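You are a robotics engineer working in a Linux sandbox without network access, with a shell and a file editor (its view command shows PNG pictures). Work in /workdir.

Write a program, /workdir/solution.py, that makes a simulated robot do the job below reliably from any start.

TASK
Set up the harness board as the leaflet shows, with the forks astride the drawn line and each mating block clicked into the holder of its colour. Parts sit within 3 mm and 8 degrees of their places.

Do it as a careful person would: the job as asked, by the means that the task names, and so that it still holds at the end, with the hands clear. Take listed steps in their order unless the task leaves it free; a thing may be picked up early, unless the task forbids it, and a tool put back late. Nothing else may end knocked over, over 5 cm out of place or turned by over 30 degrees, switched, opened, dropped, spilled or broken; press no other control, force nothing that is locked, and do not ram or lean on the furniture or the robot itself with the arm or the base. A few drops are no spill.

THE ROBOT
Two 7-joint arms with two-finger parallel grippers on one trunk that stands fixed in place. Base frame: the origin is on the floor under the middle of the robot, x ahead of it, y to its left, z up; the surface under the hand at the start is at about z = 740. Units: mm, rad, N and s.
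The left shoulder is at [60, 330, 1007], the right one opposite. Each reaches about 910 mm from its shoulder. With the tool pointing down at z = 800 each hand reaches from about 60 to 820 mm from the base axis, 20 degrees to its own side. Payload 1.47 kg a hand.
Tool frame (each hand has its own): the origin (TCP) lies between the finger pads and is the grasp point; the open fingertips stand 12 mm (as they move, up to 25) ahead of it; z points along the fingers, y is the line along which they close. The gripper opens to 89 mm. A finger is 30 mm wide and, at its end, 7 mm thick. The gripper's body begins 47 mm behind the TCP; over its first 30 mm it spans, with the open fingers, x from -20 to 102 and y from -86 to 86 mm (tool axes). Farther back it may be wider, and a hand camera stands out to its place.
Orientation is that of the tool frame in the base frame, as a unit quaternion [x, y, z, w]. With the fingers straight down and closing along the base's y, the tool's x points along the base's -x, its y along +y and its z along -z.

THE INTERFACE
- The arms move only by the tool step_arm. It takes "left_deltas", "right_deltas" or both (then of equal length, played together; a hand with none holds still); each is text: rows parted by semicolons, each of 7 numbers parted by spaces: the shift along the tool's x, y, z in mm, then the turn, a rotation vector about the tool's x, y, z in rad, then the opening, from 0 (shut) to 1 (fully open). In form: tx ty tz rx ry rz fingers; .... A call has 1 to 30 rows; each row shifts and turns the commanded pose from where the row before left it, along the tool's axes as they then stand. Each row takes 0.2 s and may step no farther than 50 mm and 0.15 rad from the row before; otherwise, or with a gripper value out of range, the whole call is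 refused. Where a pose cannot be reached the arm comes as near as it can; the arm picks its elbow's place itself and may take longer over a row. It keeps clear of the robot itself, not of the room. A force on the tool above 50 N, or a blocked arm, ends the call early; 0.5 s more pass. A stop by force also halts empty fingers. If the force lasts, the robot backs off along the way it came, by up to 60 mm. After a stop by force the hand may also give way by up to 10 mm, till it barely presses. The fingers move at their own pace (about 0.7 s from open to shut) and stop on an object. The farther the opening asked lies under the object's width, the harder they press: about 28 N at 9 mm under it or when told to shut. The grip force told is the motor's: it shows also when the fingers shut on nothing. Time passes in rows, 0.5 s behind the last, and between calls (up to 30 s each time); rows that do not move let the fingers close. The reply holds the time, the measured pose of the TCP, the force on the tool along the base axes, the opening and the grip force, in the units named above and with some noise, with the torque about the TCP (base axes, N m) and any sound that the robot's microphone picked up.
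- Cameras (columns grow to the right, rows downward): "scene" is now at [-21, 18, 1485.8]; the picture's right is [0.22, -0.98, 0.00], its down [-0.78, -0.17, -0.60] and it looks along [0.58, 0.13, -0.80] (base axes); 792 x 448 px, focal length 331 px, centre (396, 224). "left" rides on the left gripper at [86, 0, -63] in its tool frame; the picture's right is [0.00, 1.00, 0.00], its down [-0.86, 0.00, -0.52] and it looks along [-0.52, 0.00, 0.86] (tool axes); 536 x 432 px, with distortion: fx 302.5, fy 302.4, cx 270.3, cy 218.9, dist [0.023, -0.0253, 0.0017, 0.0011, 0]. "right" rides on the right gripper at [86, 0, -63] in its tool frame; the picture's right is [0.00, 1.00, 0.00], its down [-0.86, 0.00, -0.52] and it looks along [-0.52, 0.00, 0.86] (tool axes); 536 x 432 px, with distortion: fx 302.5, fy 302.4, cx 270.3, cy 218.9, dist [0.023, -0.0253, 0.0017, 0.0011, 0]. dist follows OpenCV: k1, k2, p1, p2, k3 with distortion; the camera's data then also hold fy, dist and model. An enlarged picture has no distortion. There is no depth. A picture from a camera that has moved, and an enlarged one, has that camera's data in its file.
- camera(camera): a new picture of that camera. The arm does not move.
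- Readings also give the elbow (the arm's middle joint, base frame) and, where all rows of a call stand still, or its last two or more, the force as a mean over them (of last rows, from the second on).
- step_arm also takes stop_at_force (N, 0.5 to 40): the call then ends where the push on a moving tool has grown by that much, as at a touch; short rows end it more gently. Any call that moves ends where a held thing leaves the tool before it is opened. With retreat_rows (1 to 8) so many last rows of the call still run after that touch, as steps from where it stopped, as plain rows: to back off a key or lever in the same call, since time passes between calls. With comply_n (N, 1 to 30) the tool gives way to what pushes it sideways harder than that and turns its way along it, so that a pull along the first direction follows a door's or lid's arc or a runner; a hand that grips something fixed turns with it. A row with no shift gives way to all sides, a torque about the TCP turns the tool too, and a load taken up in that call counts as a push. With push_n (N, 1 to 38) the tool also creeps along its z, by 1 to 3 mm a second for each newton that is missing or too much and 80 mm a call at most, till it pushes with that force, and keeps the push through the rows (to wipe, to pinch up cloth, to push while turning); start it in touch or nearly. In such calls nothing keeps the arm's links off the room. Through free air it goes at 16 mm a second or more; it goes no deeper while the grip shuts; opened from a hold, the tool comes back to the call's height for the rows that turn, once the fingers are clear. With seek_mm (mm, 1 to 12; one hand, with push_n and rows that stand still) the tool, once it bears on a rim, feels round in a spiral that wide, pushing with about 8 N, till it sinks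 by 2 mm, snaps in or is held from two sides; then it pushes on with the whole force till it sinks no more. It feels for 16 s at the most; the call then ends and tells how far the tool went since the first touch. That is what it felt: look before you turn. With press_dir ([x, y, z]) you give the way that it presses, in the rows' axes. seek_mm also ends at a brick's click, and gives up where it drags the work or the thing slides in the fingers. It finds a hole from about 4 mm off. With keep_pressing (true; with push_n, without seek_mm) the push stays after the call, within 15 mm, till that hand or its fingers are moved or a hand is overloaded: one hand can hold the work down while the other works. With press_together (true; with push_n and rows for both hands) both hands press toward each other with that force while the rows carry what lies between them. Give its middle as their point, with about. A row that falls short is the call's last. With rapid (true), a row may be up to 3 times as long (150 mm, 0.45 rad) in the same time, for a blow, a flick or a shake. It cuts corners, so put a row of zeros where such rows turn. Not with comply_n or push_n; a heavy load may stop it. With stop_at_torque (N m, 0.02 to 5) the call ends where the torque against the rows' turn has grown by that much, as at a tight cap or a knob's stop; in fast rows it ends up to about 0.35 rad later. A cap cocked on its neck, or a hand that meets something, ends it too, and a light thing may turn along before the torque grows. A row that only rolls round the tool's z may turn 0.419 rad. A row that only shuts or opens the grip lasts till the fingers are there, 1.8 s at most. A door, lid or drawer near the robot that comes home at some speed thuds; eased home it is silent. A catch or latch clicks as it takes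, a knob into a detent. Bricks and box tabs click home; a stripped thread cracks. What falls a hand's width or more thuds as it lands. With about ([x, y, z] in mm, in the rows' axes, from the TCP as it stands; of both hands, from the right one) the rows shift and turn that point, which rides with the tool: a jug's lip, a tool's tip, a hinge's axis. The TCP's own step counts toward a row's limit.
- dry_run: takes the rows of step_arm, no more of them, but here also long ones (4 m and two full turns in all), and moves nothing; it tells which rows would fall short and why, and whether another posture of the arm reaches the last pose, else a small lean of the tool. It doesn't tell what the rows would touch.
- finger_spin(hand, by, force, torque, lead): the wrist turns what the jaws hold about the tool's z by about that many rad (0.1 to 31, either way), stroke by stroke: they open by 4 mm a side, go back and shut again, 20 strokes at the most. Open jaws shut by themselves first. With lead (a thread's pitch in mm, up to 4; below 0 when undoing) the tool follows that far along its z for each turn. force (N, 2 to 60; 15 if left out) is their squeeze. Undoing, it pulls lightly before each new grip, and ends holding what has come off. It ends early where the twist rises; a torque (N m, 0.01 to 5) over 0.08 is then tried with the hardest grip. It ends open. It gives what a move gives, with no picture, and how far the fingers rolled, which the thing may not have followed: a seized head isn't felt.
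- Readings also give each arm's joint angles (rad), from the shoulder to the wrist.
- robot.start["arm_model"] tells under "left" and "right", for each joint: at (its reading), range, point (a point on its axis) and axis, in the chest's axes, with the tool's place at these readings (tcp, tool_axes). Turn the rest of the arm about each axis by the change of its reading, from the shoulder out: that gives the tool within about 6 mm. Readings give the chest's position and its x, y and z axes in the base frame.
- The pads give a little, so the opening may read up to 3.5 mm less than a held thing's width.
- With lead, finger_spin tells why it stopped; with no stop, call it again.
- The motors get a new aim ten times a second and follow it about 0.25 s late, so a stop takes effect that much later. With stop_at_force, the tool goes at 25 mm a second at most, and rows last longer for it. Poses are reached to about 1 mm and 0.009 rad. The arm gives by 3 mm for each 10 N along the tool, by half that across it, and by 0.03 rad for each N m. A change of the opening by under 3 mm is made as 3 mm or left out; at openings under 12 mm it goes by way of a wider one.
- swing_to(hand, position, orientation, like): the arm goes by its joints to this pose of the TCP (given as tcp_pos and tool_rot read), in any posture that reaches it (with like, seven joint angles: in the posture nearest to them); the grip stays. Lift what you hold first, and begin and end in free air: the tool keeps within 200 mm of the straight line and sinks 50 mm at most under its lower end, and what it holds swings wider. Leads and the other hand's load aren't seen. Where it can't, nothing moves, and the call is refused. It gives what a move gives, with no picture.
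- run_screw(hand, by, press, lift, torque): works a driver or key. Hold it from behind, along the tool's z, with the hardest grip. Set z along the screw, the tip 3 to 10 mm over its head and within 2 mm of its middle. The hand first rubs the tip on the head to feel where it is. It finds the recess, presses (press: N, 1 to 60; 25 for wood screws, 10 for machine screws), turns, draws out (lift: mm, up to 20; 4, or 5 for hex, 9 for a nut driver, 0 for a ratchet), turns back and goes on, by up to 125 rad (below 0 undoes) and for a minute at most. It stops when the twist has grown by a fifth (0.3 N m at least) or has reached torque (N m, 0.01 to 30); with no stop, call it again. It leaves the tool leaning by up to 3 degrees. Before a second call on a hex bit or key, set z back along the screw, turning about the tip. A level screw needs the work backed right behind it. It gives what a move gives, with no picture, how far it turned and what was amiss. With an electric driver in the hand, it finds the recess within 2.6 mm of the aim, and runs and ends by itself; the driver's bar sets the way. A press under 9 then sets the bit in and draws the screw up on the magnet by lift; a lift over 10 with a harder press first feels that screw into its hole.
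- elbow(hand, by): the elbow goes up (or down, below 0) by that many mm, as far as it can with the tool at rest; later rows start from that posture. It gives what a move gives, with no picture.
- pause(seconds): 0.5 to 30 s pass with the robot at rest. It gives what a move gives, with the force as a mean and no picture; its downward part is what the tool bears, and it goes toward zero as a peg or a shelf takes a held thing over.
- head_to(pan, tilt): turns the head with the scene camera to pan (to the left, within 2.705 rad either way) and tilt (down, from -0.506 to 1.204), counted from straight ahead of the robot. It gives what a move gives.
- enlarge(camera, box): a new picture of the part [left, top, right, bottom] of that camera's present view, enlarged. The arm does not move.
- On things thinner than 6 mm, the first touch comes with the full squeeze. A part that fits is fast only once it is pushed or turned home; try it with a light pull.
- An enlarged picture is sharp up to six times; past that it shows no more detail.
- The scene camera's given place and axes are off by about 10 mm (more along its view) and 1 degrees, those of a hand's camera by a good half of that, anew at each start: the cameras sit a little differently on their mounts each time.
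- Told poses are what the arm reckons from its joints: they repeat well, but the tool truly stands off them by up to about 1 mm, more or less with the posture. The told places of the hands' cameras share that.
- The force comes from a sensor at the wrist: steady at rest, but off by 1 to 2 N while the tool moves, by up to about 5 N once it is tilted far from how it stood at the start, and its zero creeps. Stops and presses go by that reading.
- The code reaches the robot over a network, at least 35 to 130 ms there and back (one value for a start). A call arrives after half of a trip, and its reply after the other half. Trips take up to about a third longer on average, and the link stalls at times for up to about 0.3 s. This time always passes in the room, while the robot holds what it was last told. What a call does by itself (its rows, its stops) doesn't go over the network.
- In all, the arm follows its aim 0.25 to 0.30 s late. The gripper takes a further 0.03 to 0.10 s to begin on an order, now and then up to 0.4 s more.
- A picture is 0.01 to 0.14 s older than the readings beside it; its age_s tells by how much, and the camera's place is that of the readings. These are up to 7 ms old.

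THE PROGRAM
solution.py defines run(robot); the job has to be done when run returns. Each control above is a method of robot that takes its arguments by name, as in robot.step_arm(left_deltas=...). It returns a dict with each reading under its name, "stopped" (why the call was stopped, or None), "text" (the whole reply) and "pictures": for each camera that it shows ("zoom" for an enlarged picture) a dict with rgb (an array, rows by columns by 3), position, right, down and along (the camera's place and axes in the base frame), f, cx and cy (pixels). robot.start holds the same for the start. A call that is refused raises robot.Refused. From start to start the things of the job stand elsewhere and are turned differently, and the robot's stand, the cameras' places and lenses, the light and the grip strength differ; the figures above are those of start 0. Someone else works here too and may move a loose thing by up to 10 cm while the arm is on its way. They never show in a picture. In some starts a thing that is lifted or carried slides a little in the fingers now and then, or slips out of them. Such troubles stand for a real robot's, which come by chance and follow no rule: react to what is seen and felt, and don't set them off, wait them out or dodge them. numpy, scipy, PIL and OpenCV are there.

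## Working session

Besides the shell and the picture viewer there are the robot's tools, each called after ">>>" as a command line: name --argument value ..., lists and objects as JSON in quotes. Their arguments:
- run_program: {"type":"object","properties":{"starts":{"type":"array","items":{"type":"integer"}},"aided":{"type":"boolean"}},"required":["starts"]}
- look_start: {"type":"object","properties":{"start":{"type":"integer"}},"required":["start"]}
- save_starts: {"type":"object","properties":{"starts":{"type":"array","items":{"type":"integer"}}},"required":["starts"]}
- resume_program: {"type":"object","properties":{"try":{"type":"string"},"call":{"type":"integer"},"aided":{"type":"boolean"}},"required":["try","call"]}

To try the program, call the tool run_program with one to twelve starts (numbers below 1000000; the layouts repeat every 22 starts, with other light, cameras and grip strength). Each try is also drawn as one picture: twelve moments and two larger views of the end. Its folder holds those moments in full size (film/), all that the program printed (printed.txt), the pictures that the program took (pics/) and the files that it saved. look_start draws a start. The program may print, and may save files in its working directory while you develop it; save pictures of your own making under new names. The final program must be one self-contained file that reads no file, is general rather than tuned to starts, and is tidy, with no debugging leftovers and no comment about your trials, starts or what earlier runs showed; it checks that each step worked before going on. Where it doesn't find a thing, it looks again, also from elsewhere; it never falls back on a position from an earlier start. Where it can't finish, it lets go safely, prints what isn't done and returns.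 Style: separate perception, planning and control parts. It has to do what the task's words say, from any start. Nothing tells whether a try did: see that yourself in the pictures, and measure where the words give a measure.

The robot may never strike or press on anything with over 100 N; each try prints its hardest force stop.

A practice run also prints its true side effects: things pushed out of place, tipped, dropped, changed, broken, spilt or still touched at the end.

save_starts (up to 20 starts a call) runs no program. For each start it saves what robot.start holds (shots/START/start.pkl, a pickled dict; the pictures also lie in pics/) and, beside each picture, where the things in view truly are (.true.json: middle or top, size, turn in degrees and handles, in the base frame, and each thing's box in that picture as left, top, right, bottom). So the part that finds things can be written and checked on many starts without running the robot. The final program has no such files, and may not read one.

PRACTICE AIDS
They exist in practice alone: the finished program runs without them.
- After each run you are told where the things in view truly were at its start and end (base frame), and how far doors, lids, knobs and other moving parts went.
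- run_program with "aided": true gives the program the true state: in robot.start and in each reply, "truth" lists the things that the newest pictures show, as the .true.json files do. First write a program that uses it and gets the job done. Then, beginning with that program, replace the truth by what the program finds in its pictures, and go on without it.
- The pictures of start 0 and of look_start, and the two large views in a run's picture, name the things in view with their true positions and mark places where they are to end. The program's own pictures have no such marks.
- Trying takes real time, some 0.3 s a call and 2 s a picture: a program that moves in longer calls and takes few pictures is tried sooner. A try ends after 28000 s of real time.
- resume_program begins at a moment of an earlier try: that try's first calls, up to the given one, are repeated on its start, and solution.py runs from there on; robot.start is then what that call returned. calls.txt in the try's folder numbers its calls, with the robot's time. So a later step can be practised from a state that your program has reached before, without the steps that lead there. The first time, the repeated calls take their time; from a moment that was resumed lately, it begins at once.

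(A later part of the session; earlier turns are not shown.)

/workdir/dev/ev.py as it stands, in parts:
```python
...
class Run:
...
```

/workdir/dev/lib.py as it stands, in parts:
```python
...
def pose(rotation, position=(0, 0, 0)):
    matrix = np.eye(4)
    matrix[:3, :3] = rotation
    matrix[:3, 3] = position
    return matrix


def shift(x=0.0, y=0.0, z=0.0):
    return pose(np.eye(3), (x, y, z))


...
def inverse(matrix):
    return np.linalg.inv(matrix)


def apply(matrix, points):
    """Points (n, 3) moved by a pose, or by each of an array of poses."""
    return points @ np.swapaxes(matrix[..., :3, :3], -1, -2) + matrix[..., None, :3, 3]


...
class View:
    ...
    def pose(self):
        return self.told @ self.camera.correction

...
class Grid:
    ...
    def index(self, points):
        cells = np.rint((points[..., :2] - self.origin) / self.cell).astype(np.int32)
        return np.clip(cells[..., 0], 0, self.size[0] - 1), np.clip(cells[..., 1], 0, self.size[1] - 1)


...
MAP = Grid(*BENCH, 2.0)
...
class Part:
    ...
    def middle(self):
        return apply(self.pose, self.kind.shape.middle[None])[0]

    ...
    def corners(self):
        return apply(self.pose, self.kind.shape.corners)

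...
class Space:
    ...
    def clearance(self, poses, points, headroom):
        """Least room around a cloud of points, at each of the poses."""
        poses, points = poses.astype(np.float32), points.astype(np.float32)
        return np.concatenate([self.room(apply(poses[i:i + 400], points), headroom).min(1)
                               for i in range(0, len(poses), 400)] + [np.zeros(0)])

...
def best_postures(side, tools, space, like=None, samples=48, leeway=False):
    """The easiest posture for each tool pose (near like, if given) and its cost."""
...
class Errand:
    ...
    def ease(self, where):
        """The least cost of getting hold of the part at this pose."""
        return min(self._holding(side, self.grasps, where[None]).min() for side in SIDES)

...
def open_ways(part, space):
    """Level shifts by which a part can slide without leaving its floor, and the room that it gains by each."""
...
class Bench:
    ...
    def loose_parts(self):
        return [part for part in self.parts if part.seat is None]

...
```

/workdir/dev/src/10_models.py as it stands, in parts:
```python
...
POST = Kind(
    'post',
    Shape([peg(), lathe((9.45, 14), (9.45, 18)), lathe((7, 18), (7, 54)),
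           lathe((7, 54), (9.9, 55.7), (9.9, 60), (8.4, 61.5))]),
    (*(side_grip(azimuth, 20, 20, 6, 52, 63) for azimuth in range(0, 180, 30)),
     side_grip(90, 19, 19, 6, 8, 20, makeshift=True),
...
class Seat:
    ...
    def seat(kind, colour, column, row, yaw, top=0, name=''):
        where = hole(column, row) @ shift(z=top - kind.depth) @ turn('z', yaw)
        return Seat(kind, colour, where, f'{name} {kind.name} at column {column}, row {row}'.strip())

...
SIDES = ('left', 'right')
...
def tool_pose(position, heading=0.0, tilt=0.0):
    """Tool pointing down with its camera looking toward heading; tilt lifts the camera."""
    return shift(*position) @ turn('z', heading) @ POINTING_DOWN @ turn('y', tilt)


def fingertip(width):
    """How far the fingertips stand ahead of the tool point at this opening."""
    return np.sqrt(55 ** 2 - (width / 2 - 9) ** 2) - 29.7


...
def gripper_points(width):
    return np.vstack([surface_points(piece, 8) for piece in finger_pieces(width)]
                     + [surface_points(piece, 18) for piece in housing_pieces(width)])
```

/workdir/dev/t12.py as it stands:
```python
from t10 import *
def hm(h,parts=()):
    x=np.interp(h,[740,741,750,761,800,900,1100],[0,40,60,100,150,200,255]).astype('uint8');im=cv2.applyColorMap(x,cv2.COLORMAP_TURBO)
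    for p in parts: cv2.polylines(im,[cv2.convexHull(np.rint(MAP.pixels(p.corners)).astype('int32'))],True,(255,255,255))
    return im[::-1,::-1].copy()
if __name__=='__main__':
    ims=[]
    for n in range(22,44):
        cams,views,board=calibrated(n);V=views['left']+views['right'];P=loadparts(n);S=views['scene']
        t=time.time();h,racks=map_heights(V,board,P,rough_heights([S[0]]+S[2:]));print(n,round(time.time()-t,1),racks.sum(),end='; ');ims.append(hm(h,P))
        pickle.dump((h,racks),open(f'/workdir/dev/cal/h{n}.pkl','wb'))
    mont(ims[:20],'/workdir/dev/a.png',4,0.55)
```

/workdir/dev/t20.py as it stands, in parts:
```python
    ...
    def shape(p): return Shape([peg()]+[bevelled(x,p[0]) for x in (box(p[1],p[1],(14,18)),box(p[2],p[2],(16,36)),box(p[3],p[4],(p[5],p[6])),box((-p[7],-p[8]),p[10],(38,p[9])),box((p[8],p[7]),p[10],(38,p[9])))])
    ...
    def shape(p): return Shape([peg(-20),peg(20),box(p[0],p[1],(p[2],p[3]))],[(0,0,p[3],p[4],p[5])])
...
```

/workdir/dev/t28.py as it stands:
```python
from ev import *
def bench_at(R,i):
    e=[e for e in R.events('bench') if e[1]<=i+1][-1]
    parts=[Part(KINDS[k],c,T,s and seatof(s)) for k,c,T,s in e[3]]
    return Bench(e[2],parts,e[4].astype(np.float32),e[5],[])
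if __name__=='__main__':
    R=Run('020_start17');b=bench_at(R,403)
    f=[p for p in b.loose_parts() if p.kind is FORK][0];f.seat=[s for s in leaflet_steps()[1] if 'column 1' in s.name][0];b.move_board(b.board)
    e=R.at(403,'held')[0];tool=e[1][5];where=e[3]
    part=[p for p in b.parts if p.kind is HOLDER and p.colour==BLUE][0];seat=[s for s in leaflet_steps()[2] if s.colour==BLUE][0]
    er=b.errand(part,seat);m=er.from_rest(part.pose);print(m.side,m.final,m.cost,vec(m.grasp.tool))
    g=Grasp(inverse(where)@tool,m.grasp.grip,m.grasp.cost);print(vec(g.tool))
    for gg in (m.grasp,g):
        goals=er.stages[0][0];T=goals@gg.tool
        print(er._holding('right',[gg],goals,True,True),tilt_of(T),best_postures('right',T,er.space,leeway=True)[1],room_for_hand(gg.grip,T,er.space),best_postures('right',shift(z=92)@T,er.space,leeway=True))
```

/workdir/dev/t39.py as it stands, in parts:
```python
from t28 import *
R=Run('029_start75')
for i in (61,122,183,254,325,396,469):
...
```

```bash
cd /workdir/dev && export OMP_NUM_THREADS=1 OPENBLAS_NUM_THREADS=1 && cat > t40.py <<'E'
from t28 import *
R=Run('029_start75')
b=bench_at(R,61)
part=[p for p in b.loose_parts() if p.kind is POST][0]
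errand=b.errand(part,None)
space, axis = errand.space, part.pose[:3, 2]
top = np.r_[apply(part.pose, part.kind.shape.heart[None])[0, :2], part.corners[:, 2].max()]
print(top)
touches = ((0, 0, 0), (0, 11, 0.7), (0, -11, 0.7), (20, 14, 1), (-20, -14, 1), (-36, -14, 2))
tools = np.array([tool_pose(top, heading, tilt) @ shift(edge, 0, -fingertip(0)) for heading in range(0, 360, 15) for tilt, edge, _ in touches])
for way, gain in open_ways(part, space):
    lag = 0.75 * part.kind.round * (way - (way @ axis) * axis) * (1, 1, 0)
    under = (np.abs(apply(inverse(tools), (top - lag)[None])[:, 0] - (0, 0, fingertip(0))) < (14.5, 6, 2)).all(1)
    path = np.array([shift(*point) for point in np.linspace(0, way + lag, 5)])
    room = np.min([space.clearance(point @ tools, gripper_points(0), 5) for point in path], axis=0)
    reach=np.isfinite([sum(best_postures(side, end @ tools, space)[1] / 4 for end in path[[0, -1]]) for side in SIDES]).any(0)
    print(way.round(0)[:2],round(gain,1),errand.ease(shift(*way) @ part.pose).round(1),under.sum(),(room>=1).sum(),reach.sum(),(under&(room>=1)).sum(),(reach&(room>=1)).sum(),(under&(room>=1)&reach).sum())
i,j=MAP.index(top)
np.set_printoptions(linewidth=200,precision=0,suppress=True)
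print(MAP.cell)
print((space.heights[i-14:i+14,j-14:j+14]-740).astype(int))
for p in b.parts: print(p.kind.name,p.middle.round(0),p.seat and p.seat.name)
E
python t40.py; sed -n 1,186p src/10_models.py
```

```text
[706.62  12.57 759.78]
[ 13. -15.] 9.4 3.1 16 2 37 0 2 0
[18. -9.] 13.0 1.3 16 3 35 0 2 0
[20. -2.] 14.6 1.0 8 2 35 0 1 0
[19.  6.] 13.8 inf 16 3 35 0 2 0
[15. 13.] 10.9 inf 16 2 37 0 2 0
[ 22. -27.] 18.7 1.3 4 2 32 0 1 0
[ 31. -17.] 21.2 1.1 4 0 27 0 0 0
[35. -4.] 21.1 1.6 0 0 25 0 0 0
[34. 10.] 21.3 1.6 4 0 27 0 0 0
[27. 22.] 20.0 5.0 4 2 30 0 1 0
[17. 31.] 14.8 1.9 20 2 35 0 2 0
[ 16. -53.] 17.9 1.6 6 2 35 0 1 0
[ 35. -43.] 21.3 1.4 0 0 23 0 0 0
[ 48. -26.] 12.9 2.3 0 0 9 0 0 0
[43. 35.] 17.7 inf 0 0 22 0 0 0
[26. 48.] 20.7 inf 6 2 32 0 1 0
[ 8. 80.] 16.9 inf 144 1 56 1 0 0
[ 23. -77.] 21.7 0.5 4 1 30 0 0 0
[ 51. -62.] 10.8 inf 0 0 12 0 0 0
[38. 70.] 20.2 1.7 4 0 27 0 0 0
2.0
[[20 20 20 20 20 20 20 20 20 20 20 20 20 20 20 20 20 20 20 20 20 20 20 20 20 20 20 20]
 [20 20 20 20 20 20 20 20 20 20 20 20 20 20 20 20 20 20 20 20 20 20 20 20 20 20 20 20]
 [20 20 20 20 20 20 20 20 20 20 20 20 20 20 20 20 20 20 20 20 20 20 20 20 20 20 20 20]
 [20 20 20 20 20 20 20 20 20 20 20 20 20 20 20 20 20 20 20 20 20 20 20 20 20 20 20 20]
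 [20 20 20 20 20 20 20 20 20 20 20 20 20 20 20 20 20 20 20 20 20 20 20 20 20 20 20 20]
 [20 20 20 20 20 20 20 20 20 20 20 20 20 20 20 20 20 20 20 20 20 20 20 20 20 20 20 20]
 [20 20 20 20 20 20 20 20 20 20 20 20 20 20 20 20 20 20 20 20 20 20 20 20 20 20 20 20]
 [20 20 20 20 20 20 20 20 20 20 20 20 20 20 20 20 20 20 20 20 20 20 20 20 20 20 20 20]
 [20 20 20 20 20 20 20 20 20 20 20 20 20 20 20 20 20 20 20 20 20 20 20 20 20 20 20 20]
 [20 20 20 20 20 20 20 20  0  0  0  0  0  0  0  0  0  0  0  0  0  0  0  0  0  0  0  0]
 [ 0  0  0  0  0  0  0  0  0  0  0  0  0  0  0  0  0  0  0  0  0  0  0  0  0  0  0  0]
 [ 0  0  0  0  0  0  0  0  0  0  0  0  0  0  0  0  0  0  0  0  0  0  0  0  0  0  0  0]
 [ 0  0  0  0  0  0  0  0  0  0  0  0  0  0  0  0  0  0  0  0  0  0  0  0  0  0  0  0]
 [ 0  0  0  0  0  0  0  0  0  0  0  0  0  0  0  0  0  0  0  0  0  0  0  0  0  0  0  0]
 [ 0  0  0  0  0  0  0  0 20 20 20 20 20 20 20 20 20 20 20 20 20 20 20 20 20 20 20  0]
 [ 0  0  0 20 20 20 20 20 20 20 20 20 20 20 20 20 20 20 20 20 20 20 20 20 20 20 20  0]
 [ 0  0  0  0  0  0  0  0  0  0  0  0  0  0  0  0  0  0  0  0  0  0  0  0  0  0  0  0]
 [ 0  0  0  0  0  0  0  0  0  0  0  0  0  0  0  0  0  0  0  0  0  0  0  0  0  0  0  0]
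 [ 0  0  0  0  0  0  0  0  0  0  0  0  0  0  0  0  0  0  0  0  0  0  0  0  0  0  0  0]
 [ 0  0  0  0  0  0  0  0  0  0  0  0  0  0  0  0  0  0  0  0  0  0  0  0  0  0  0  0]
 [ 0  0  0  0  0  0  0  0  0  0  0  0  0  0  0  0  0  0  0  0  0  0  0  0  0  0  0  0]
 [ 0  0  0  0  0  0  0  0  0  0  0  0  0  0  0  0  0  0  0  0  0  0  0  0  0  0  0  0]
 [ 0  0  0  0  0  0  0  0  0  0  0  0  0  0  0  0  0  0  0  0  0  0  0  0  0  0  0  0]
 [ 0  0  0  0  0  0  0  0  0  0  0  0  0  0  0  0  0  0  0  0  0  0  0  0  0  0  0  0]
 [ 0  0  0  0  0  0  0  0  0  0  0  0  0  0  0  0  0  0  0  0  0  0  0  0  0  0  0  0]
 [ 0  0  0  0  0  0  0  0  0  0  0  0  0  0  0  0  0  0  0  0  0  0  0  0  0  0  0  0]
 [ 0  0  0  0  0  0  0  0  0  0  0  0  0  0  0  0  0  0  0  0  0  0  0  0  0  0  0  0]
 [ 0  0  0  0  0  0  0  0  0  0  0  0  0  0  0  0  0  0  0  0  0  0  0  0  0  0  0  0]]
holder [ 545. -354.  755.] None
block [ 445. -134.  749.] None
holder [ 617. -368.  755.] None
block [ 301. -121.  749.] None
fork [410.  25. 771.] None
block [ 771. -340.  749.] None
post [594. -33. 777.] post at column 4, row 2
fork [357. 113. 771.] None
holder [ 411. -197.  755.] None
post [672.  49. 777.] post at column 2, row 0
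fork [407. 145. 771.] None
post [670. 129. 777.] post at column 0, row 0
fork [557. 327. 771.] None
fork [658. 343. 771.] None
post [706.   7. 750.] None


# ======================================================================
# Models: the parts, the board, the leaflet's plan and the robot
# ======================================================================

TABLE_Z = 740.0
BOARD_Z = 760.0
PITCH = 40.0

UNSEEN, OTHER, TABLE, WOOD, RED, GREEN, BLUE, YELLOW, DARK, PALE, HAND = range(11)
COLOURS = {'red': RED, 'green': GREEN, 'blue': BLUE}


def peg(x=0.0):
    return loft((2.45, 2.45, 0), (3.82, 3.82, 2.2), (3.82, 3.82, 14)) + (x, 0, 0)


@dataclass(frozen=True, eq=False)
class Grip:
    """Two opposite faces that the pads may close on."""
    frame: np.ndarray   # midway between the faces, with y along the closing line
    width: float        # between the faces
    span: float         # of the part along the closing line, where the fingers pass it
    half: tuple         # half the faces' extent along the frame's x and z
    edge_on: bool = False   # the hand's camera sees little of the part in this grip
    makeshift: bool = False     # good only for shifting a part that lies with the frame's x upright
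    aside: float = 0.0      # how far the pads are to stand off the faces' middle


def side_grip(azimuth, width, span, half, low, high, **traits):
    return Grip(shift(z=(low + high) / 2) @ turn('z', azimuth - 90), width, span, (half, (high - low) / 2), **traits)


@dataclass(frozen=True, eq=False)
class Kind:
    """A kind of part. Its frame has the origin at the tip of its peg or plug and z up."""
    name: str
    shape: Shape
    grips: tuple
    rests: tuple        # rotations in which it can rest: upright, lying, then the rare ones
    symmetry: int       # it fits again after this turn about z
    depth: float        # how far it sinks when it goes home
    support: float      # the share of its edges that a close view has to bear out
    round: bool = False
    top_heavy: bool = False


UPRIGHT, HEAD_DOWN = np.eye(4), turn('x', 180)

POST = Kind(
    'post',
    Shape([peg(), lathe((9.45, 14), (9.45, 18)), lathe((7, 18), (7, 54)),
           lathe((7, 54), (9.9, 55.7), (9.9, 60), (8.4, 61.5))]),
    (*(side_grip(azimuth, 20, 20, 6, 52, 63) for azimuth in range(0, 180, 30)),
     side_grip(90, 19, 19, 6, 8, 20, makeshift=True),
     *(Grip(shift(z=30.75) @ turn('x', 90), 61.5, 61.5, (6, 3), makeshift=True, aside=aside) for aside in (-12, 12))),
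    (UPRIGHT, turn('x', 90), HEAD_DOWN), symmetry=90, depth=14, support=0.55, round=True, top_heavy=True)

FORK = Kind(
    'fork',
    Shape([peg()] + [bevelled(piece, 0.95) for piece in (
        box(8, 8, (14, 18)), box(5.75, 5.75, (16, 36)), box(12.75, 5.8, (34, 40)),
        box((-12.8, -9), 5.8, (37, 61.8)), box((9, 12.8), 5.8, (37, 61.8)))]),
    (side_grip(0, 26, 26, 6, 34, 62), side_grip(90, 12, 16, 13, 34, 62, edge_on=True),
     *(side_grip(azimuth, 16, 16, 6, 6, 18, makeshift=True) for azimuth in (0, 90))),
    (UPRIGHT, turn('x', 92.6), turn('y', 76), HEAD_DOWN), symmetry=180, depth=14, support=0.55, top_heavy=True)

HOLDER = Kind(
    'holder',
    Shape([peg(-20), peg(20), box(27.85, 12.9, (14.2, 29.9))], [(0, 0, 29.9, 12.35, 7.3)]),
    (side_grip(0, 56, 56, 13, 14, 30), side_grip(90, 26, 26, 16, 14, 30)),
    (UPRIGHT, turn('x', 90), turn('x', 53), turn('y', 90), HEAD_DOWN), symmetry=180, depth=14, support=0.72)

BLOCK = Kind(
    'block',
    Shape([loft((10.65, 5.75, 0), (12, 7, 1.85), (12, 7, 11.5)), box(13.95, 8.85, (11.1, 29.9))],
          [(x, 0, 29.9, 5.05, 5.65) for x in (-6.65, 6.65)]),
    (side_grip(0, 28, 28, 9, 11, 30), side_grip(90, 18, 18, 14, 11, 30),
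     Grip(shift(z=15) @ turn('x', 90), 30, 30, (11, 6))),
    (UPRIGHT, turn('x', 90), turn('y', 90), HEAD_DOWN), symmetry=180, depth=11, support=0.62)

KINDS = (POST, FORK, HOLDER, BLOCK)


def resting(kind, rest, yaw, x, y, floor):
    """Pose of a part that rests on a floor with its middle over (x, y)."""
    turned = turn('z', yaw) @ rest
    middle = turned[:3, :3] @ kind.shape.middle
    return shift(x - middle[0], y - middle[1], floor - (kind.shape.corners @ turned[2, :3]).min()) @ turned


def hole(column, row):
    """Place in the board's frame, whose origin is in the middle of the top face.

    Columns count from the left and rows from the back, with the red stripe in front.
    """
    return shift((column - 3) * PITCH, (2 - row) * PITCH)


BOARD_HALF = (146.0, 102.0)
STRIPE_WIDTH = 8.0
BOARD = Shape([box(*BOARD_HALF, (-20, 0))],
              [(*hole(c, r)[:3, 3], 4.0, 4.0) for c in range(7) for r in range(5)], spacing=2.2)


@dataclass(frozen=True, eq=False)
class Seat:
    """Where the leaflet wants a part: its pose in the board's frame."""
    kind: Kind
    colour: int
    pose: np.ndarray
    name: str


@lru_cache(maxsize=None)
def leaflet_steps():
    """The leaflet's steps in their order, each a list of seats."""
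    def seat(kind, colour, column, row, yaw, top=0, name=''):
        where = hole(column, row) @ shift(z=top - kind.depth) @ turn('z', yaw)
        return Seat(kind, colour, where, f'{name} {kind.name} at column {column}, row {row}'.strip())

    posts = [(0, 0, 0), (2, 0, 0), (2, 2, 0), (4, 2, 0)]
    forks = [(2, 1, 0), (4, 3, 0), (1, 2, 90), (3, 2, 90), (5, 1, 90)]
    holders = {'red': (0, 2.5, 90), 'blue': (6, 0.5, 90), 'green': (4.5, 4, 0)}
    return [[seat(POST, YELLOW, *place) for place in posts],
            [seat(FORK, DARK, *place) for place in forks],
            [seat(HOLDER, COLOURS[name], *place, 0, name) for name, place in holders.items()],
            [seat(BLOCK, COLOURS[name], *place, 16, name) for name, place in holders.items()]]


SIDES = ('left', 'right')
SIGN = {'left': 1, 'right': -1}
FULL_OPENING = 89.0
POINTING_DOWN = turn('y', 180)


def tool_pose(position, heading=0.0, tilt=0.0):
    """Tool pointing down with its camera looking toward heading; tilt lifts the camera."""
    return shift(*position) @ turn('z', heading) @ POINTING_DOWN @ turn('y', tilt)


def fingertip(width):
    """How far the fingertips stand ahead of the tool point at this opening."""
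    return np.sqrt(55 ** 2 - (width / 2 - 9) ** 2) - 29.7


def finger_pieces(width):
    """Boxes around the fingers and their links, in the tool frame."""
    tip, inner = fingertip(width), width / 2
    knuckle = min(inner + 53, 86)
    one = [box(16, (inner, inner + 7), (tip - 38, tip)),
           box(8, (inner, inner + 12), (tip - 38, tip - 10)),
           box(12, (inner, inner + 19), (tip - 50, tip - 38)),
           np.vstack([box(16, (inner, inner + 33), (tip - 50, tip - 50))[::2],
                      box(18, (inner, knuckle), (tip - 72, tip - 72))[::2]])]
    return one + [piece * (1, -1, 1) for piece in one]


def housing_pieces(width):
    """Boxes around the gripper's body, its camera and the wrist, in the tool frame."""
    return [box(20, min(width / 2 + 53, 86), (-85, fingertip(width) - 72)),
            np.vstack([box((-23, 33), 50, (-47, -47))[::2], box((-36, 38), 55, (-85, -85))[::2]]),
            box((-38, 40), 55, (-150, -85)),
            box(44, 44, (-290, -150)),
            box((-57, -30), 16, (-120, -80)),
            box((30, 116), 16, (-98, -57))]


def surface_points(piece, spacing):
    """Points on the faces of a box given as eight corners in the order of box()."""
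    corners = piece.reshape(2, 2, 2, 3)
    steps = []
    for axis in range(3):
        length = np.linalg.norm(np.diff(corners, axis=axis), axis=-1).max()
        steps.append(np.linspace(0, 1, int(np.ceil(length / spacing)) + 1))
    grid = np.array(list(product(*steps)))
    grid = grid[((grid == 0) | (grid == 1)).any(1)]
    u, v, w = (np.c_[1 - column, column] for column in grid.T)
    return np.einsum('ni,nj,nk,ijkc->nc', u, v, w, corners)


@lru_cache(maxsize=None)
def gripper_points(width):
    return np.vstack([surface_points(piece, 8) for piece in finger_pieces(width)]
                     + [surface_points(piece, 18) for piece in housing_pieces(width)])
```

```bash
cd /workdir/dev && cat src/26_map.py; cat t31.py
```

```text
# ======================================================================
# Perception: what else stands on the bench
# ======================================================================

CEILING = 1100.0
WOOD_TOP = BOARD_Z
TALLEST_PART = 810.0
LEAFLET_LEAN = 25.0


def grown(mask, size):
    """The cells of the map within size mm of those in the mask."""
    return cv2.distanceTransform((~mask).astype(np.uint8), cv2.DIST_L2, 5) * MAP.cell <= size


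def footprint(corners):
    return fill_hulls(MAP.size, [MAP.pixels(corners)]) > 0


def open_table(view):
    """The pixels that see through to the table; specks of its colour in a print don't count."""
    table = cv2.morphologyEx((view.labels == TABLE).astype(np.uint8), cv2.MORPH_OPEN, np.ones((2, 2)))
    _, regions, stats, _ = cv2.connectedComponentsWithStats(table)
    return ((stats[:, cv2.CC_STAT_AREA] > 120)[regions] & (regions > 0)).astype(np.uint8)


def open_wood(view):
    """The pixels of the board and the racks: wood with table around it, unlike that in a print."""
    wood = np.isin(view.labels, (WOOD, RED)).astype(np.uint8)
    count, regions = cv2.connectedComponents(cv2.morphologyEx(wood, cv2.MORPH_CLOSE, np.ones((5, 5))))
    ring = (cv2.dilate(regions.astype(np.float32), np.ones((7, 7))).astype(int) * (regions == 0)).ravel()
    on_table = np.bincount(ring, open_table(view).ravel(), count) > 0.3 * np.bincount(ring, minlength=count)
    return (on_table[regions] & (regions > 0)).astype(np.uint8)


def carve(views, sights):
    """An upper bound on heights: space that a view sees through, at the pixels of its sight, is empty."""
    heights = np.full(MAP.size, CEILING, np.float32)
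    for z in np.r_[np.arange(TABLE_Z, 810, 5), np.arange(815, CEILING, 20)]:
        empty = np.any([view.on_plane(sight, MAP, z) for view, sight in zip(views, sights)], axis=0)
        heights[empty & (heights > z)] = z
    heights = cv2.medianBlur(heights, 3)
    on_table = table_top(views)
    far_edge = MAP.size[0] - on_table[::-1].argmax(0)
    heights[~on_table & (np.arange(MAP.size[0])[:, None] < far_edge - 10)] = TABLE_Z + 10
    return heights


def rough_heights(views):
    """Heights to stay above before the small things on the bench are known."""
    return np.maximum(carve(views, [open_table(view) | open_wood(view) for view in views]), TALLEST_PART)


def agreement(views, points):
    """The share of pairs of views that give a point the same colour class."""
    labels = np.array([view.labels_at(view.project(points)[0]) for view in views])
    counts = np.array([(labels == label).sum(0) for label in range(OTHER, HAND)])
    seen = counts.sum(0)
    return (counts * (counts - 1)).sum() / max((seen * (seen - 1)).sum(), 1)


def leaflets(views, heights):
    """For each leaflet that stands facing the robot, the cells under it and its height over them."""
    rows, columns = np.indices(MAP.size)
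    inland = ~grown(~table_top(views), 40)
    count, regions = cv2.connectedComponents(((heights > TABLE_Z) & inland).astype(np.uint8))
    for card in (regions == region for region in range(1, count)):
        if (heights[card] == CEILING).sum() < 2000:
            continue
        across = np.flatnonzero(card.any(0))
        front = card.argmax(0)[across]
        on_foot = np.abs(front - np.median(front)) < 15
        for limit in (6, 3):
            skew, offset = np.polyfit(across[on_foot], front[on_foot], 1)
            on_foot = np.abs(front - skew * across - offset) < limit
            if on_foot.sum() < 30:
                break
        else:
            behind = rows - skew * columns - offset
            sideways = columns + skew * behind
            under = (behind > -3) & (sideways > across[on_foot][0] - 2) & (sideways < across[on_foot][-1] + 2)
            face = TABLE_Z + np.maximum(behind, 0) * MAP.cell / np.tan(np.radians(LEAFLET_LEAN))
            low = np.nonzero(under & (behind > 0) & (face < 900))
            if agreement(views, np.c_[MAP.place(*low), face[low]][::5]) > 0.7:
                yield under, np.minimum(face * 1.05 - 0.05 * TABLE_Z + 6, CEILING)


def map_heights(views, board, parts, rough):
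    """How high things other than the board and the parts stand, and where the racks are.

    The rough map from the head's camera fills in what the hands' cameras leave open.
    """
    heights = carve(views, [open_table(view) for view in views])
    for part in parts:
        heights[grown(footprint(part.corners), 6)] = TABLE_Z
    heights = cv2.morphologyEx(heights, cv2.MORPH_OPEN, np.ones((3, 3)))
    by_board = grown(footprint(apply(board, BOARD.corners)), 10)
    racks = wood_tops(views) & ~by_board & ~grown(heights > 900, 10)
    heights = np.where(grown(racks, 6), np.minimum(heights, WOOD_TOP), heights)
    heights[by_board] = TABLE_Z
    heights[racks] = WOOD_TOP
    cards = list(leaflets(views, heights))
    heights = np.minimum(heights, cv2.dilate(rough, np.ones((31, 31))))
    for under, face in cards:
        heights[under] = face[under]
    return heights, racks
from t12 import *
import os;ONLY=os.environ.get('ONLY')
if os.environ.get('NOEND'):
    import lib;_g=[g for g in grasps_of(POST) if g.grip.width<60];_f=lib.grasps_of;lib.grasps_of=lambda k:_g if k is POST else _f(k)
def staged(n,rng):
    cor,board=pickle.load(open(f'/workdir/dev/cal/{n}.pkl','rb'));h,racks=pickle.load(open(f'/workdir/dev/cal/h{n}.pkl','rb'))
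    b=Bench(board,loadparts(n),h,racks,[]);seats=[s for st in leaflet_steps() for s in sorted(st,key=b.remoteness,reverse=True)]
    seats=[s for s in seats if sum(suits(q,s) for q in b.parts)>=sum(t.kind is s.kind and t.colour==s.colour for t in seats)];k=rng.integers(4 if ONLY else len(seats))
    for s in seats[:k+1]:
        q=[q for q in b.loose_parts() if suits(q,s)]
        p=q[rng.integers(len(q))]
        if s is not seats[k]: p.seat=s
    b.move_board(board);return b,p,seats[k]
def hits(part,H,floor):
    return any(H[footprint(apply(part.pose,pc))].max(initial=0)>max(apply(part.pose,pc)[:,2].min(),floor)+1 for pc in part.kind.shape.pieces)
def case(n,seed):
    rng=np.random.default_rng([n,seed]);b,p,seat=staged(n,rng);H=b.space(p).heights;a=p.middle[:2];g=(b.board@seat.pose)[:2,3]
    for it in range(200):
        t=np.clip(rng.uniform(-0.7,1.5),0,1);xy=a+t*(g-a)+rng.normal(0,22,2)
        ri=rng.choice([1,1,1,2]) if p.kind is FORK else 1 if p.kind is POST else rng.choice([0,1,1,4]) if p.kind is HOLDER else rng.choice([0,1,1,1,2,3])
        floor=760. if 755<H[MAP.index(np.r_[xy,0])]<762 else 740.
        yaw=rng.uniform(0,360);p.pose=resting(p.kind,p.kind.rests[ri],yaw,*xy,floor)
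        if not hits(p,H,floor): break
    d=(turn('z',yaw)[:3,0]*rng.choice([-1,1]) if p.kind is POST else turn('z',rng.uniform(0,360))[:3,0])
    for s in range(int(rng.uniform(0,120 if p.kind is POST else 30))):
        old=p.pose;p.pose=shift(*d)@p.pose
        if hits(p,H,floor) or H[MAP.index(p.middle)]<floor-6:
            moved=p.pose;p.pose=old
            if p.kind is POST and seed%2:
                for a in (2.5,-2.5):
                    p.pose=old;m=p.middle;p.pose=shift(*m)@turn('z',a)@shift(*-m)@moved
                    if not hits(p,H,floor) and H[MAP.index(p.middle)]>floor-6: d=turn('z',a)[:3,:3]@d;break
                else: p.pose=old;break
                continue
            break
    return b,p,seat
def test(a):
    b,p,seat=case(*a)
    if np.isfinite(b.errand(p,None).ease(p.pose)): return a,'ok',p.kind.name
    for it in range(3):
        nb=[q for q in b.loose_parts() if 0<np.linalg.norm(q.middle-p.middle)<110 and np.isfinite(b.errand(q,None).ease(q.pose))]
        if not nb: break
        b.parts=[q for q in b.parts if q not in nb]
        if np.isfinite(b.errand(p,None).ease(p.pose)): return a,'nb',p.kind.name
    for k in range(1,5):
        d=plan_drag(p,b.errand(p,None))
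        if d is None: break
        w=d.way-ARM_GIVE*unit(d.way);ax=p.pose[:3,2]
        if p.kind.round: w=(w@ax)*ax+(w-(w@ax)*ax)/1.75
        p.pose=shift(*w)@p.pose
        if np.isfinite(b.errand(p,None).ease(p.pose)): return a,f'drag{k}',p.kind.name
    return a,'DEAD',p.kind.name
def sheet(cs):
    ims=[]
    for a in cs:
        b,p,seat=case(*a);h=b.space().heights;im=hm(h,[p])[::-1,::-1];c=MAP.index(p.middle);im=np.pad(im,((50,50),(50,50),(0,0)))[c[0]:c[0]+100,c[1]:c[1]+100][::-1,::-1]
        im=cv2.resize(im,None,fx=2,fy=2,interpolation=0);cv2.putText(im,f'{a} {p.kind.name[0]} {p.middle[0]:.0f},{p.middle[1]:.0f}',(2,12),0,0.4,(255,255,255));ims.append(im)
    mont(ims,'/workdir/dev/a.png',7,1)
if __name__=='__main__':
    from multiprocessing import Pool
    cs=list(product(range(22,44),range(int(sys.argv[1])))) if sys.argv[1]!='dead' else pickle.load(open('dead.pkl','rb'))
    with Pool(2) as P: res=P.map(test,cs,4)
    print(Counter((r[2],r[1]) for r in res))
    dead=[r[0] for r in res if r[1]=='DEAD']
    if sys.argv[1]!='dead': pickle.dump(dead,open('dead.pkl','wb'))
    sheet(dead[:35])
```

```bash
cd /workdir/dev && cat src/20_vision.py
```

```text
# ======================================================================
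# Perception: pictures, colour classes and model fitting
# ======================================================================

@dataclass(eq=False)
class Camera:
    """One camera: its mount on the tool, that mount's error and the table's colour in it."""
    name: str
    mount: np.ndarray = None
    correction: np.ndarray = field(default_factory=lambda: np.eye(4))
    table_colour: np.ndarray = None


def commonest_green(log_colours):
    """The most frequent greenish colour, which is that of the table."""
    tints = log_colours[:, ::2] - log_colours[:, 1:2]
    greenish = (tints.mean(1) < -0.1) & (log_colours[:, 1] > 4)
    counts, reds, blues = np.histogram2d(*tints[greenish].T, bins=50, range=[(-1.2, 0.3)] * 2)
    red, blue = np.unravel_index(cv2.blur(counts, (3, 3)).argmax(), counts.shape)
    alike = greenish & (np.abs(tints - (reds[red], blues[blue])) < 0.08).all(1)
    return np.median(log_colours[alike], axis=0)


class View:
    """One picture, free of distortion, with its pixels sorted into colour classes."""

    def __init__(self, camera, picture, tool=None, width=None, load=()):
        self.camera, self.tool, self.width, self.load = camera, tool, width, load
        f, cx, cy = picture['f'], picture['cx'], picture['cy']
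        self.f = f
        self.matrix = np.array([[f, 0, cx - 0.5], [0, f, cy - 0.5], [0, 0, 1]])
        axes = np.array([picture['right'], picture['down'], picture['along']]).T
        self.told = pose(Rotation.from_matrix(axes).as_matrix(), picture['position'])
        if tool is not None:
            if camera.mount is None:
                camera.mount = inverse(tool) @ self.told
            self.told = tool @ camera.mount
        rgb = np.ascontiguousarray(picture['rgb'])
        seen = np.full(rgb.shape[:2], 255, np.uint8)
        if 'dist' in picture:
            rgb, seen = (cv2.undistort(image, self.matrix, np.array(picture['dist'], float))
                         for image in (rgb, seen))
        self.image = cv2.GaussianBlur(rgb.astype(np.float32), (0, 0), 0.8)
        self.classes = np.where(seen == 255, self._classify(), np.uint8(UNSEEN))
        self.labels = self.classes
        self.mark_fingers()

    @property
    def pose(self):
        return self.told @ self.camera.correction

    @property
    def eye(self):
        return self.pose[:3, 3]

    def _classify(self):
        log = np.log(self.image + 4)
        if self.camera.table_colour is None:
            self.camera.table_colour = commonest_green(log.reshape(-1, 3))
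        log = log - self.camera.table_colour
        red, blue = log[..., 0] - log[..., 1], log[..., 2] - log[..., 1]
        table_tint = (red > -0.28) & (red < 0.09) & (np.abs(blue) < 0.16)
        wood_tint = (red > 0.27) & (red < 0.85) & (blue < 0.02) & (blue > -0.62)
        ground = np.r_[log[..., 1][table_tint], log[..., 1][wood_tint] - 0.1, 0]
        light = self.light = log[..., 1] - np.clip(np.percentile(ground, 65), -0.5, 0.5)
        classes = [
            (RED, (red > 0.85) & (blue > -0.4 * red + 0.1)),
            (GREEN, (red < -0.28) & (blue < 0.05) | (red < -0.15) & (blue < -0.08)),
            (BLUE, (blue > 0.45) & (red < 0.1)),
            (YELLOW, (blue < -0.62) & (red > 0.1) & (red < 0.6) & (light > -1.4)),
            (DARK, (light < -1.0) & (red < 0.5)),
            (TABLE, table_tint),
            (DARK, (light < -0.55) & (red < 0.45) & (blue > -0.08)),
            (WOOD, (red > 0.27) & (blue < 0.02)),
            (PALE, light > -0.1)]
        return np.select([mask for _, mask in classes], [label for label, _ in classes], OTHER).astype(np.uint8)

    def mark_fingers(self):
        """Label the pixels of the hand's own fingers and of its load."""
        if self.tool is None:
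            return
        fingers = self.silhouette(finger_pieces(self.width), self.tool, 1.2)
        coloured = (self.classes >= RED) & (self.classes <= YELLOW)
        hand = (fingers & ~coloured) | self.silhouette(self.load, self.tool, 2.5)
        self.labels = np.where(hand, np.uint8(HAND), self.classes)

    def evidence(self, colour, window=np.s_[:]):
        """For each pixel, how much it speaks for (up to 1) or against a thing of this colour."""
        weights = np.zeros(HAND + 1, np.float32)
        weights[[TABLE, WOOD, PALE, colour]] = -1, -0.7, -0.7, 1
        labels = self.labels[window]
        if colour != DARK:
            return weights[labels]
        blurred = np.clip((-0.42 - self.light[window]) / 0.25, -1, 0.6).astype(np.float32)
        return np.where(labels == TABLE, blurred, weights[labels])

    def project(self, points, where=np.eye(4)):
        """Pixels and depths of points given in the frame of pose where."""
        local = apply(inverse(self.pose) @ where, points)
        depth = np.maximum(local[:, 2], 1.0)
        return local[:, :2] / depth[:, None] * self.f + self.matrix[:2, 2], depth

    def contains(self, pixels, margin=0):
        height, width = self.labels.shape
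        return ((pixels >= margin) & (pixels <= (width - 1 - margin, height - 1 - margin))).all(-1)

    def labels_at(self, pixels):
        inside = self.contains(pixels)
        column, row = np.moveaxis(np.rint(pixels * inside[..., None]).astype(int), -1, 0)
        return np.where(inside, self.labels[row, column], UNSEEN)

    def silhouette(self, pieces, where, margin=0.0):
        pieces = [piece + margin * np.sign(piece - piece.mean(0)) for piece in pieces]
        return fill_hulls(self.labels.shape, [self.project(piece, where)[0] for piece in pieces]) > 0

    def on_plane(self, image, grid, z):
        """An image of this view laid onto a level plane, as the cells of a grid."""
        plane = np.array([[0, grid.cell, grid.origin[0]], [grid.cell, 0, grid.origin[1]],
                          [0, 0, z], [0, 0, 1]])
        homography = self.matrix @ (inverse(self.pose) @ plane)[:3]
        blend = cv2.INTER_NEAREST if image.dtype == np.uint8 else cv2.INTER_LINEAR
        flat = cv2.warpPerspective(image, homography, grid.size[::-1],
                                   flags=blend | cv2.WARP_INVERSE_MAP)
        rows, columns = np.ogrid[:grid.size[0], :grid.size[1]]
        flat[homography[2, 0] * columns + homography[2, 1] * rows + homography[2, 2] <= 0] = 0
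        return flat


class Grid:
    """Square cells over a level area; rows run along x and columns along y."""

    def __init__(self, low, high, cell):
        self.origin, self.cell = np.array(low, float), cell
        self.size = tuple(int(n) + 1 for n in (np.array(high) - low) / cell)

    def pixels(self, points):
        return (points[..., :2] - self.origin)[..., ::-1] / self.cell

    def place(self, row, column):
        return self.origin + self.cell * np.stack([row, column], -1)

    def index(self, points):
        cells = np.rint((points[..., :2] - self.origin) / self.cell).astype(np.int32)
        return np.clip(cells[..., 0], 0, self.size[0] - 1), np.clip(cells[..., 1], 0, self.size[1] - 1)


def fill_hulls(size, point_sets):
    mask = np.zeros(size, np.uint8)
    for pixels in point_sets:
        corners = np.rint(np.clip(pixels, -4000, 4000) * 16).astype(np.int32)
        cv2.fillConvexPoly(mask, cv2.convexHull(corners), 1, shift=4)
    return mask


@dataclass
class Edges:
    """Model edge points and where a view shows them, measured across each edge."""
    view: View
    points: np.ndarray
    normals: np.ndarray
    found: np.ndarray       # pixel position along the normal
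    scale: np.ndarray       # pixels per mm
    lengths: np.ndarray
    outline: np.ndarray     # which of them lie against the background
    expected: float         # length of outline that the view should show

    def misses(self, where):
        """How far, in mm, the shown edges lie from the model's at this pose."""
        pixels, _ = self.view.project(self.points, where)
        return (self.found - (pixels * self.normals).sum(1)) / self.scale

    def near(self, where, limit):
        good = np.abs(self.misses(where)) < limit
        return Edges(self.view, self.points[good], self.normals[good], self.found[good],
                     self.scale[good], self.lengths[good], self.outline[good], self.expected)


def visible_edges(shape, view, where, blind=None):
    """Which edge points of a shape a view should show, their pixels, normals and pixels per mm.

    Also tells which of them lie against the background.
    """
    eye = apply(inverse(where), view.eye[None])[0]
    sight = eye - shape.points
    front_a, front_b = (shape.face_a * sight).sum(1) > 0, (shape.face_b * sight).sum(1) > 0
    chosen = (front_a != front_b) | (front_a & front_b & (shape.sharp | shape.rim))
    pixels, depth = view.project(shape.points, where)
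    chosen &= view.contains(pixels, 3) & (np.abs((shape.tangents * unit(sight)).sum(1)) < 0.97)
    if shape is BOARD:
        chosen &= shape.rim
    index = np.flatnonzero(chosen)
    points, sight = shape.points[index], sight[index]
    across = unit(np.cross(shape.tangents[index], sight))
    across *= np.sign((across * shape.outward[index]).sum(1, keepdims=True))
    hit = shape.first_hit(eye, points + 0.3 * across)
    keep = (hit > 1 - 1.0 / depth[index]) | shape.rim[index]
    if blind is not None:
        column, row = np.rint(pixels[index]).astype(int).T
        keep &= ~blind[row, column]
    keep &= view.labels_at(pixels[index]) != UNSEEN
    index, points, across = index[keep], points[keep], across[keep]
    pixels = pixels[index]
    tangents = unit(view.project(points + 0.1 * shape.tangents[index], where)[0] - pixels)
    normals = np.c_[-tangents[:, 1], tangents[:, 0]]
    outside = view.project(points + 0.1 * across, where)[0] - pixels
    normals *= np.sign((normals * outside).sum(1, keepdims=True))
    return index, pixels, normals, view.f / depth[index], np.isinf(hit[keep]) & ~shape.rim[index]


def find_edges(shape, colour, view, where, reach, blind=None):
    """Search the picture for the visible edges of a shape, up to reach mm to either side.

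    With a colour, the outline of that colour counts; without one, any edge does.
    """
    visible = visible_edges(shape, view, where, blind)
    index, pixels, normals, scale, outline = (each[view.labels_at(visible[1]) != HAND] for each in visible)
    rim, lengths = shape.rim[index], shape.lengths[index]
    offsets, good = strongest_steps(view, colour, pixels, normals, np.maximum(reach * scale, 2.5), outline, rim)
    counted = rim if shape is BOARD else outline | (colour is None)
    return Edges(view, shape.points[index][good], normals[good], ((pixels * normals).sum(1) + offsets)[good],
                 scale[good], lengths[good], counted[good], lengths[counted].sum())


# For each colour, the mix of log red, green and blue that sets it off from its surroundings.
TRAITS = {RED: (1, -1, 0), GREEN: (-0.8, 1, -0.2), BLUE: (-0.5, -0.5, 1), YELLOW: (0.3, 0.7, -1),
          DARK: (-0.3, -0.4, -0.3), WOOD: (1, -1, 0)}


def strongest_steps(view, colour, pixels, normals, reach, outline, rim):
    """Offset of the likeliest step in the picture along each normal, and whether there is one."""
    if not len(pixels):
        return np.zeros(0), np.zeros(0, bool)
    half = 12
    step = reach / half
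    offsets = np.arange(-half - 1, half + 2) * step[:, None]
    line = pixels[:, None] + offsets[..., None] * normals[:, None]
    gap = np.maximum(step, 1.0)[:, None, None] * normals[:, None]
    inner, outer = (cv2.remap(view.image, spot.astype(np.float32), None, cv2.INTER_LINEAR,
                              borderMode=cv2.BORDER_REPLICATE) for spot in (line - gap, line + gap))
    change = np.linalg.norm(outer - inner, axis=2)
    contrast = change / (np.linalg.norm(outer + inner, axis=2) / 2 + 25)
    if colour is None:
        plausible = 1 / (contrast + 0.2)
    else:
        margin = (np.maximum(step, 1.0) + 1.5)[:, None, None] * normals[:, None]
        within, beyond = view.labels_at(line - margin), view.labels_at(line + margin)
        fading = np.log((inner + 4) / (outer + 4)) @ TRAITS[colour] > 0.1
        starts, goes_on = within == colour, beyond == colour
        on_outline = np.select([starts & ~goes_on, fading, starts & (colour != DARK)], [1, 0.4, 0.25], 0)
        plausible = np.select([rim[:, None], outline[:, None]],
                              [goes_on & (outer.sum(2) > inner.sum(2)), on_outline * (beyond != UNSEEN)],
                              starts & goes_on)
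    peak = (change[:, 1:-1] >= change[:, :-2]) & (change[:, 1:-1] >= change[:, 2:])
    score = (contrast * plausible)[:, 1:-1] * peak
    score *= (contrast[:, 1:-1] > 0.06) * np.exp(-0.7 * np.linspace(-1, 1, 2 * half + 1) ** 2)
    rows, best = np.arange(len(pixels)), score.argmax(1) + 1
    before, top, after = (change[rows, best + k] for k in (-1, 0, 1))
    fine = 0.5 * (before - after) / np.minimum(before - 2 * top + after, -1e-6)
    return offsets[rows, best] + np.clip(fine, -0.5, 0.5) * step, score.max(1) > 0


@dataclass
class Fit:
    pose: np.ndarray
    support: float      # share of the expected outline that the pictures bear out
    seen: float         # length of that outline
    edges: list

    def closeness(self, tolerance):
        """Like support, but with edges counting the less the farther off they lie."""
        borne = sum(e.lengths @ (e.outline * np.exp(-0.5 * (e.misses(self.pose) / tolerance) ** 2)) for e in self.edges)
        return borne / max(self.seen, 1e-6)


def fit_shape(shape, colour, views, start, doubt, frame=None, reach=3.0, noise=0.15, blind=None):
    """Move a shape until its edges lie on those in the views.

    Doubt holds the standard deviations of the start, as three shifts and three
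    turns in the given frame (by default level, at the shape's middle).
    """
    if frame is None:
        frame = shift(*apply(start, shape.middle[None])[0])
    doubt = np.array(doubt, float)
    into, local = frame, inverse(frame) @ start
    motion = np.zeros(6)
    final = max(0.6, 2.5 * noise)
    for span in np.r_[np.geomspace(max(reach, final), final, 5), final]:
        where = into @ twist(motion) @ local
        edges = [find_edges(shape, colour, view, where, span, blind) for view in views]
        sigma = np.concatenate([np.hypot(noise, 0.4 / e.scale) for e in edges])
        weight = np.concatenate([e.lengths * np.where(e.outline, 1, 0.4) for e in edges]) / 5 / sigma ** 2
        misses = stacked_misses(edges, where)
        slopes = np.array([(misses - stacked_misses(edges, into @ twist(motion + d) @ local)) / 0.01
                           for d in 0.01 * np.eye(6)]).T
        step = np.zeros(6)
        for tolerance in (1.0, 0.5, 0.3, 0.2):
            left = (misses - slopes @ step) / np.maximum(span * tolerance, sigma)
            weighted = slopes.T * (weight / (1 + left ** 2) ** 2)
            step = np.linalg.solve(weighted @ slopes + np.diag(doubt ** -2),
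                                   weighted @ misses - motion / doubt ** 2)
        motion += step
    where = into @ twist(motion) @ local
    borne = sum(e.lengths[e.outline & (np.abs(e.misses(where)) < np.maximum(final, 1.5 / e.scale))].sum()
                for e in edges)
    seen = sum(e.expected for e in edges)
    return Fit(where, borne / max(seen, 1e-6), seen, edges)


def stacked_misses(edges, where):
    return np.concatenate([e.misses(where) for e in edges])
```

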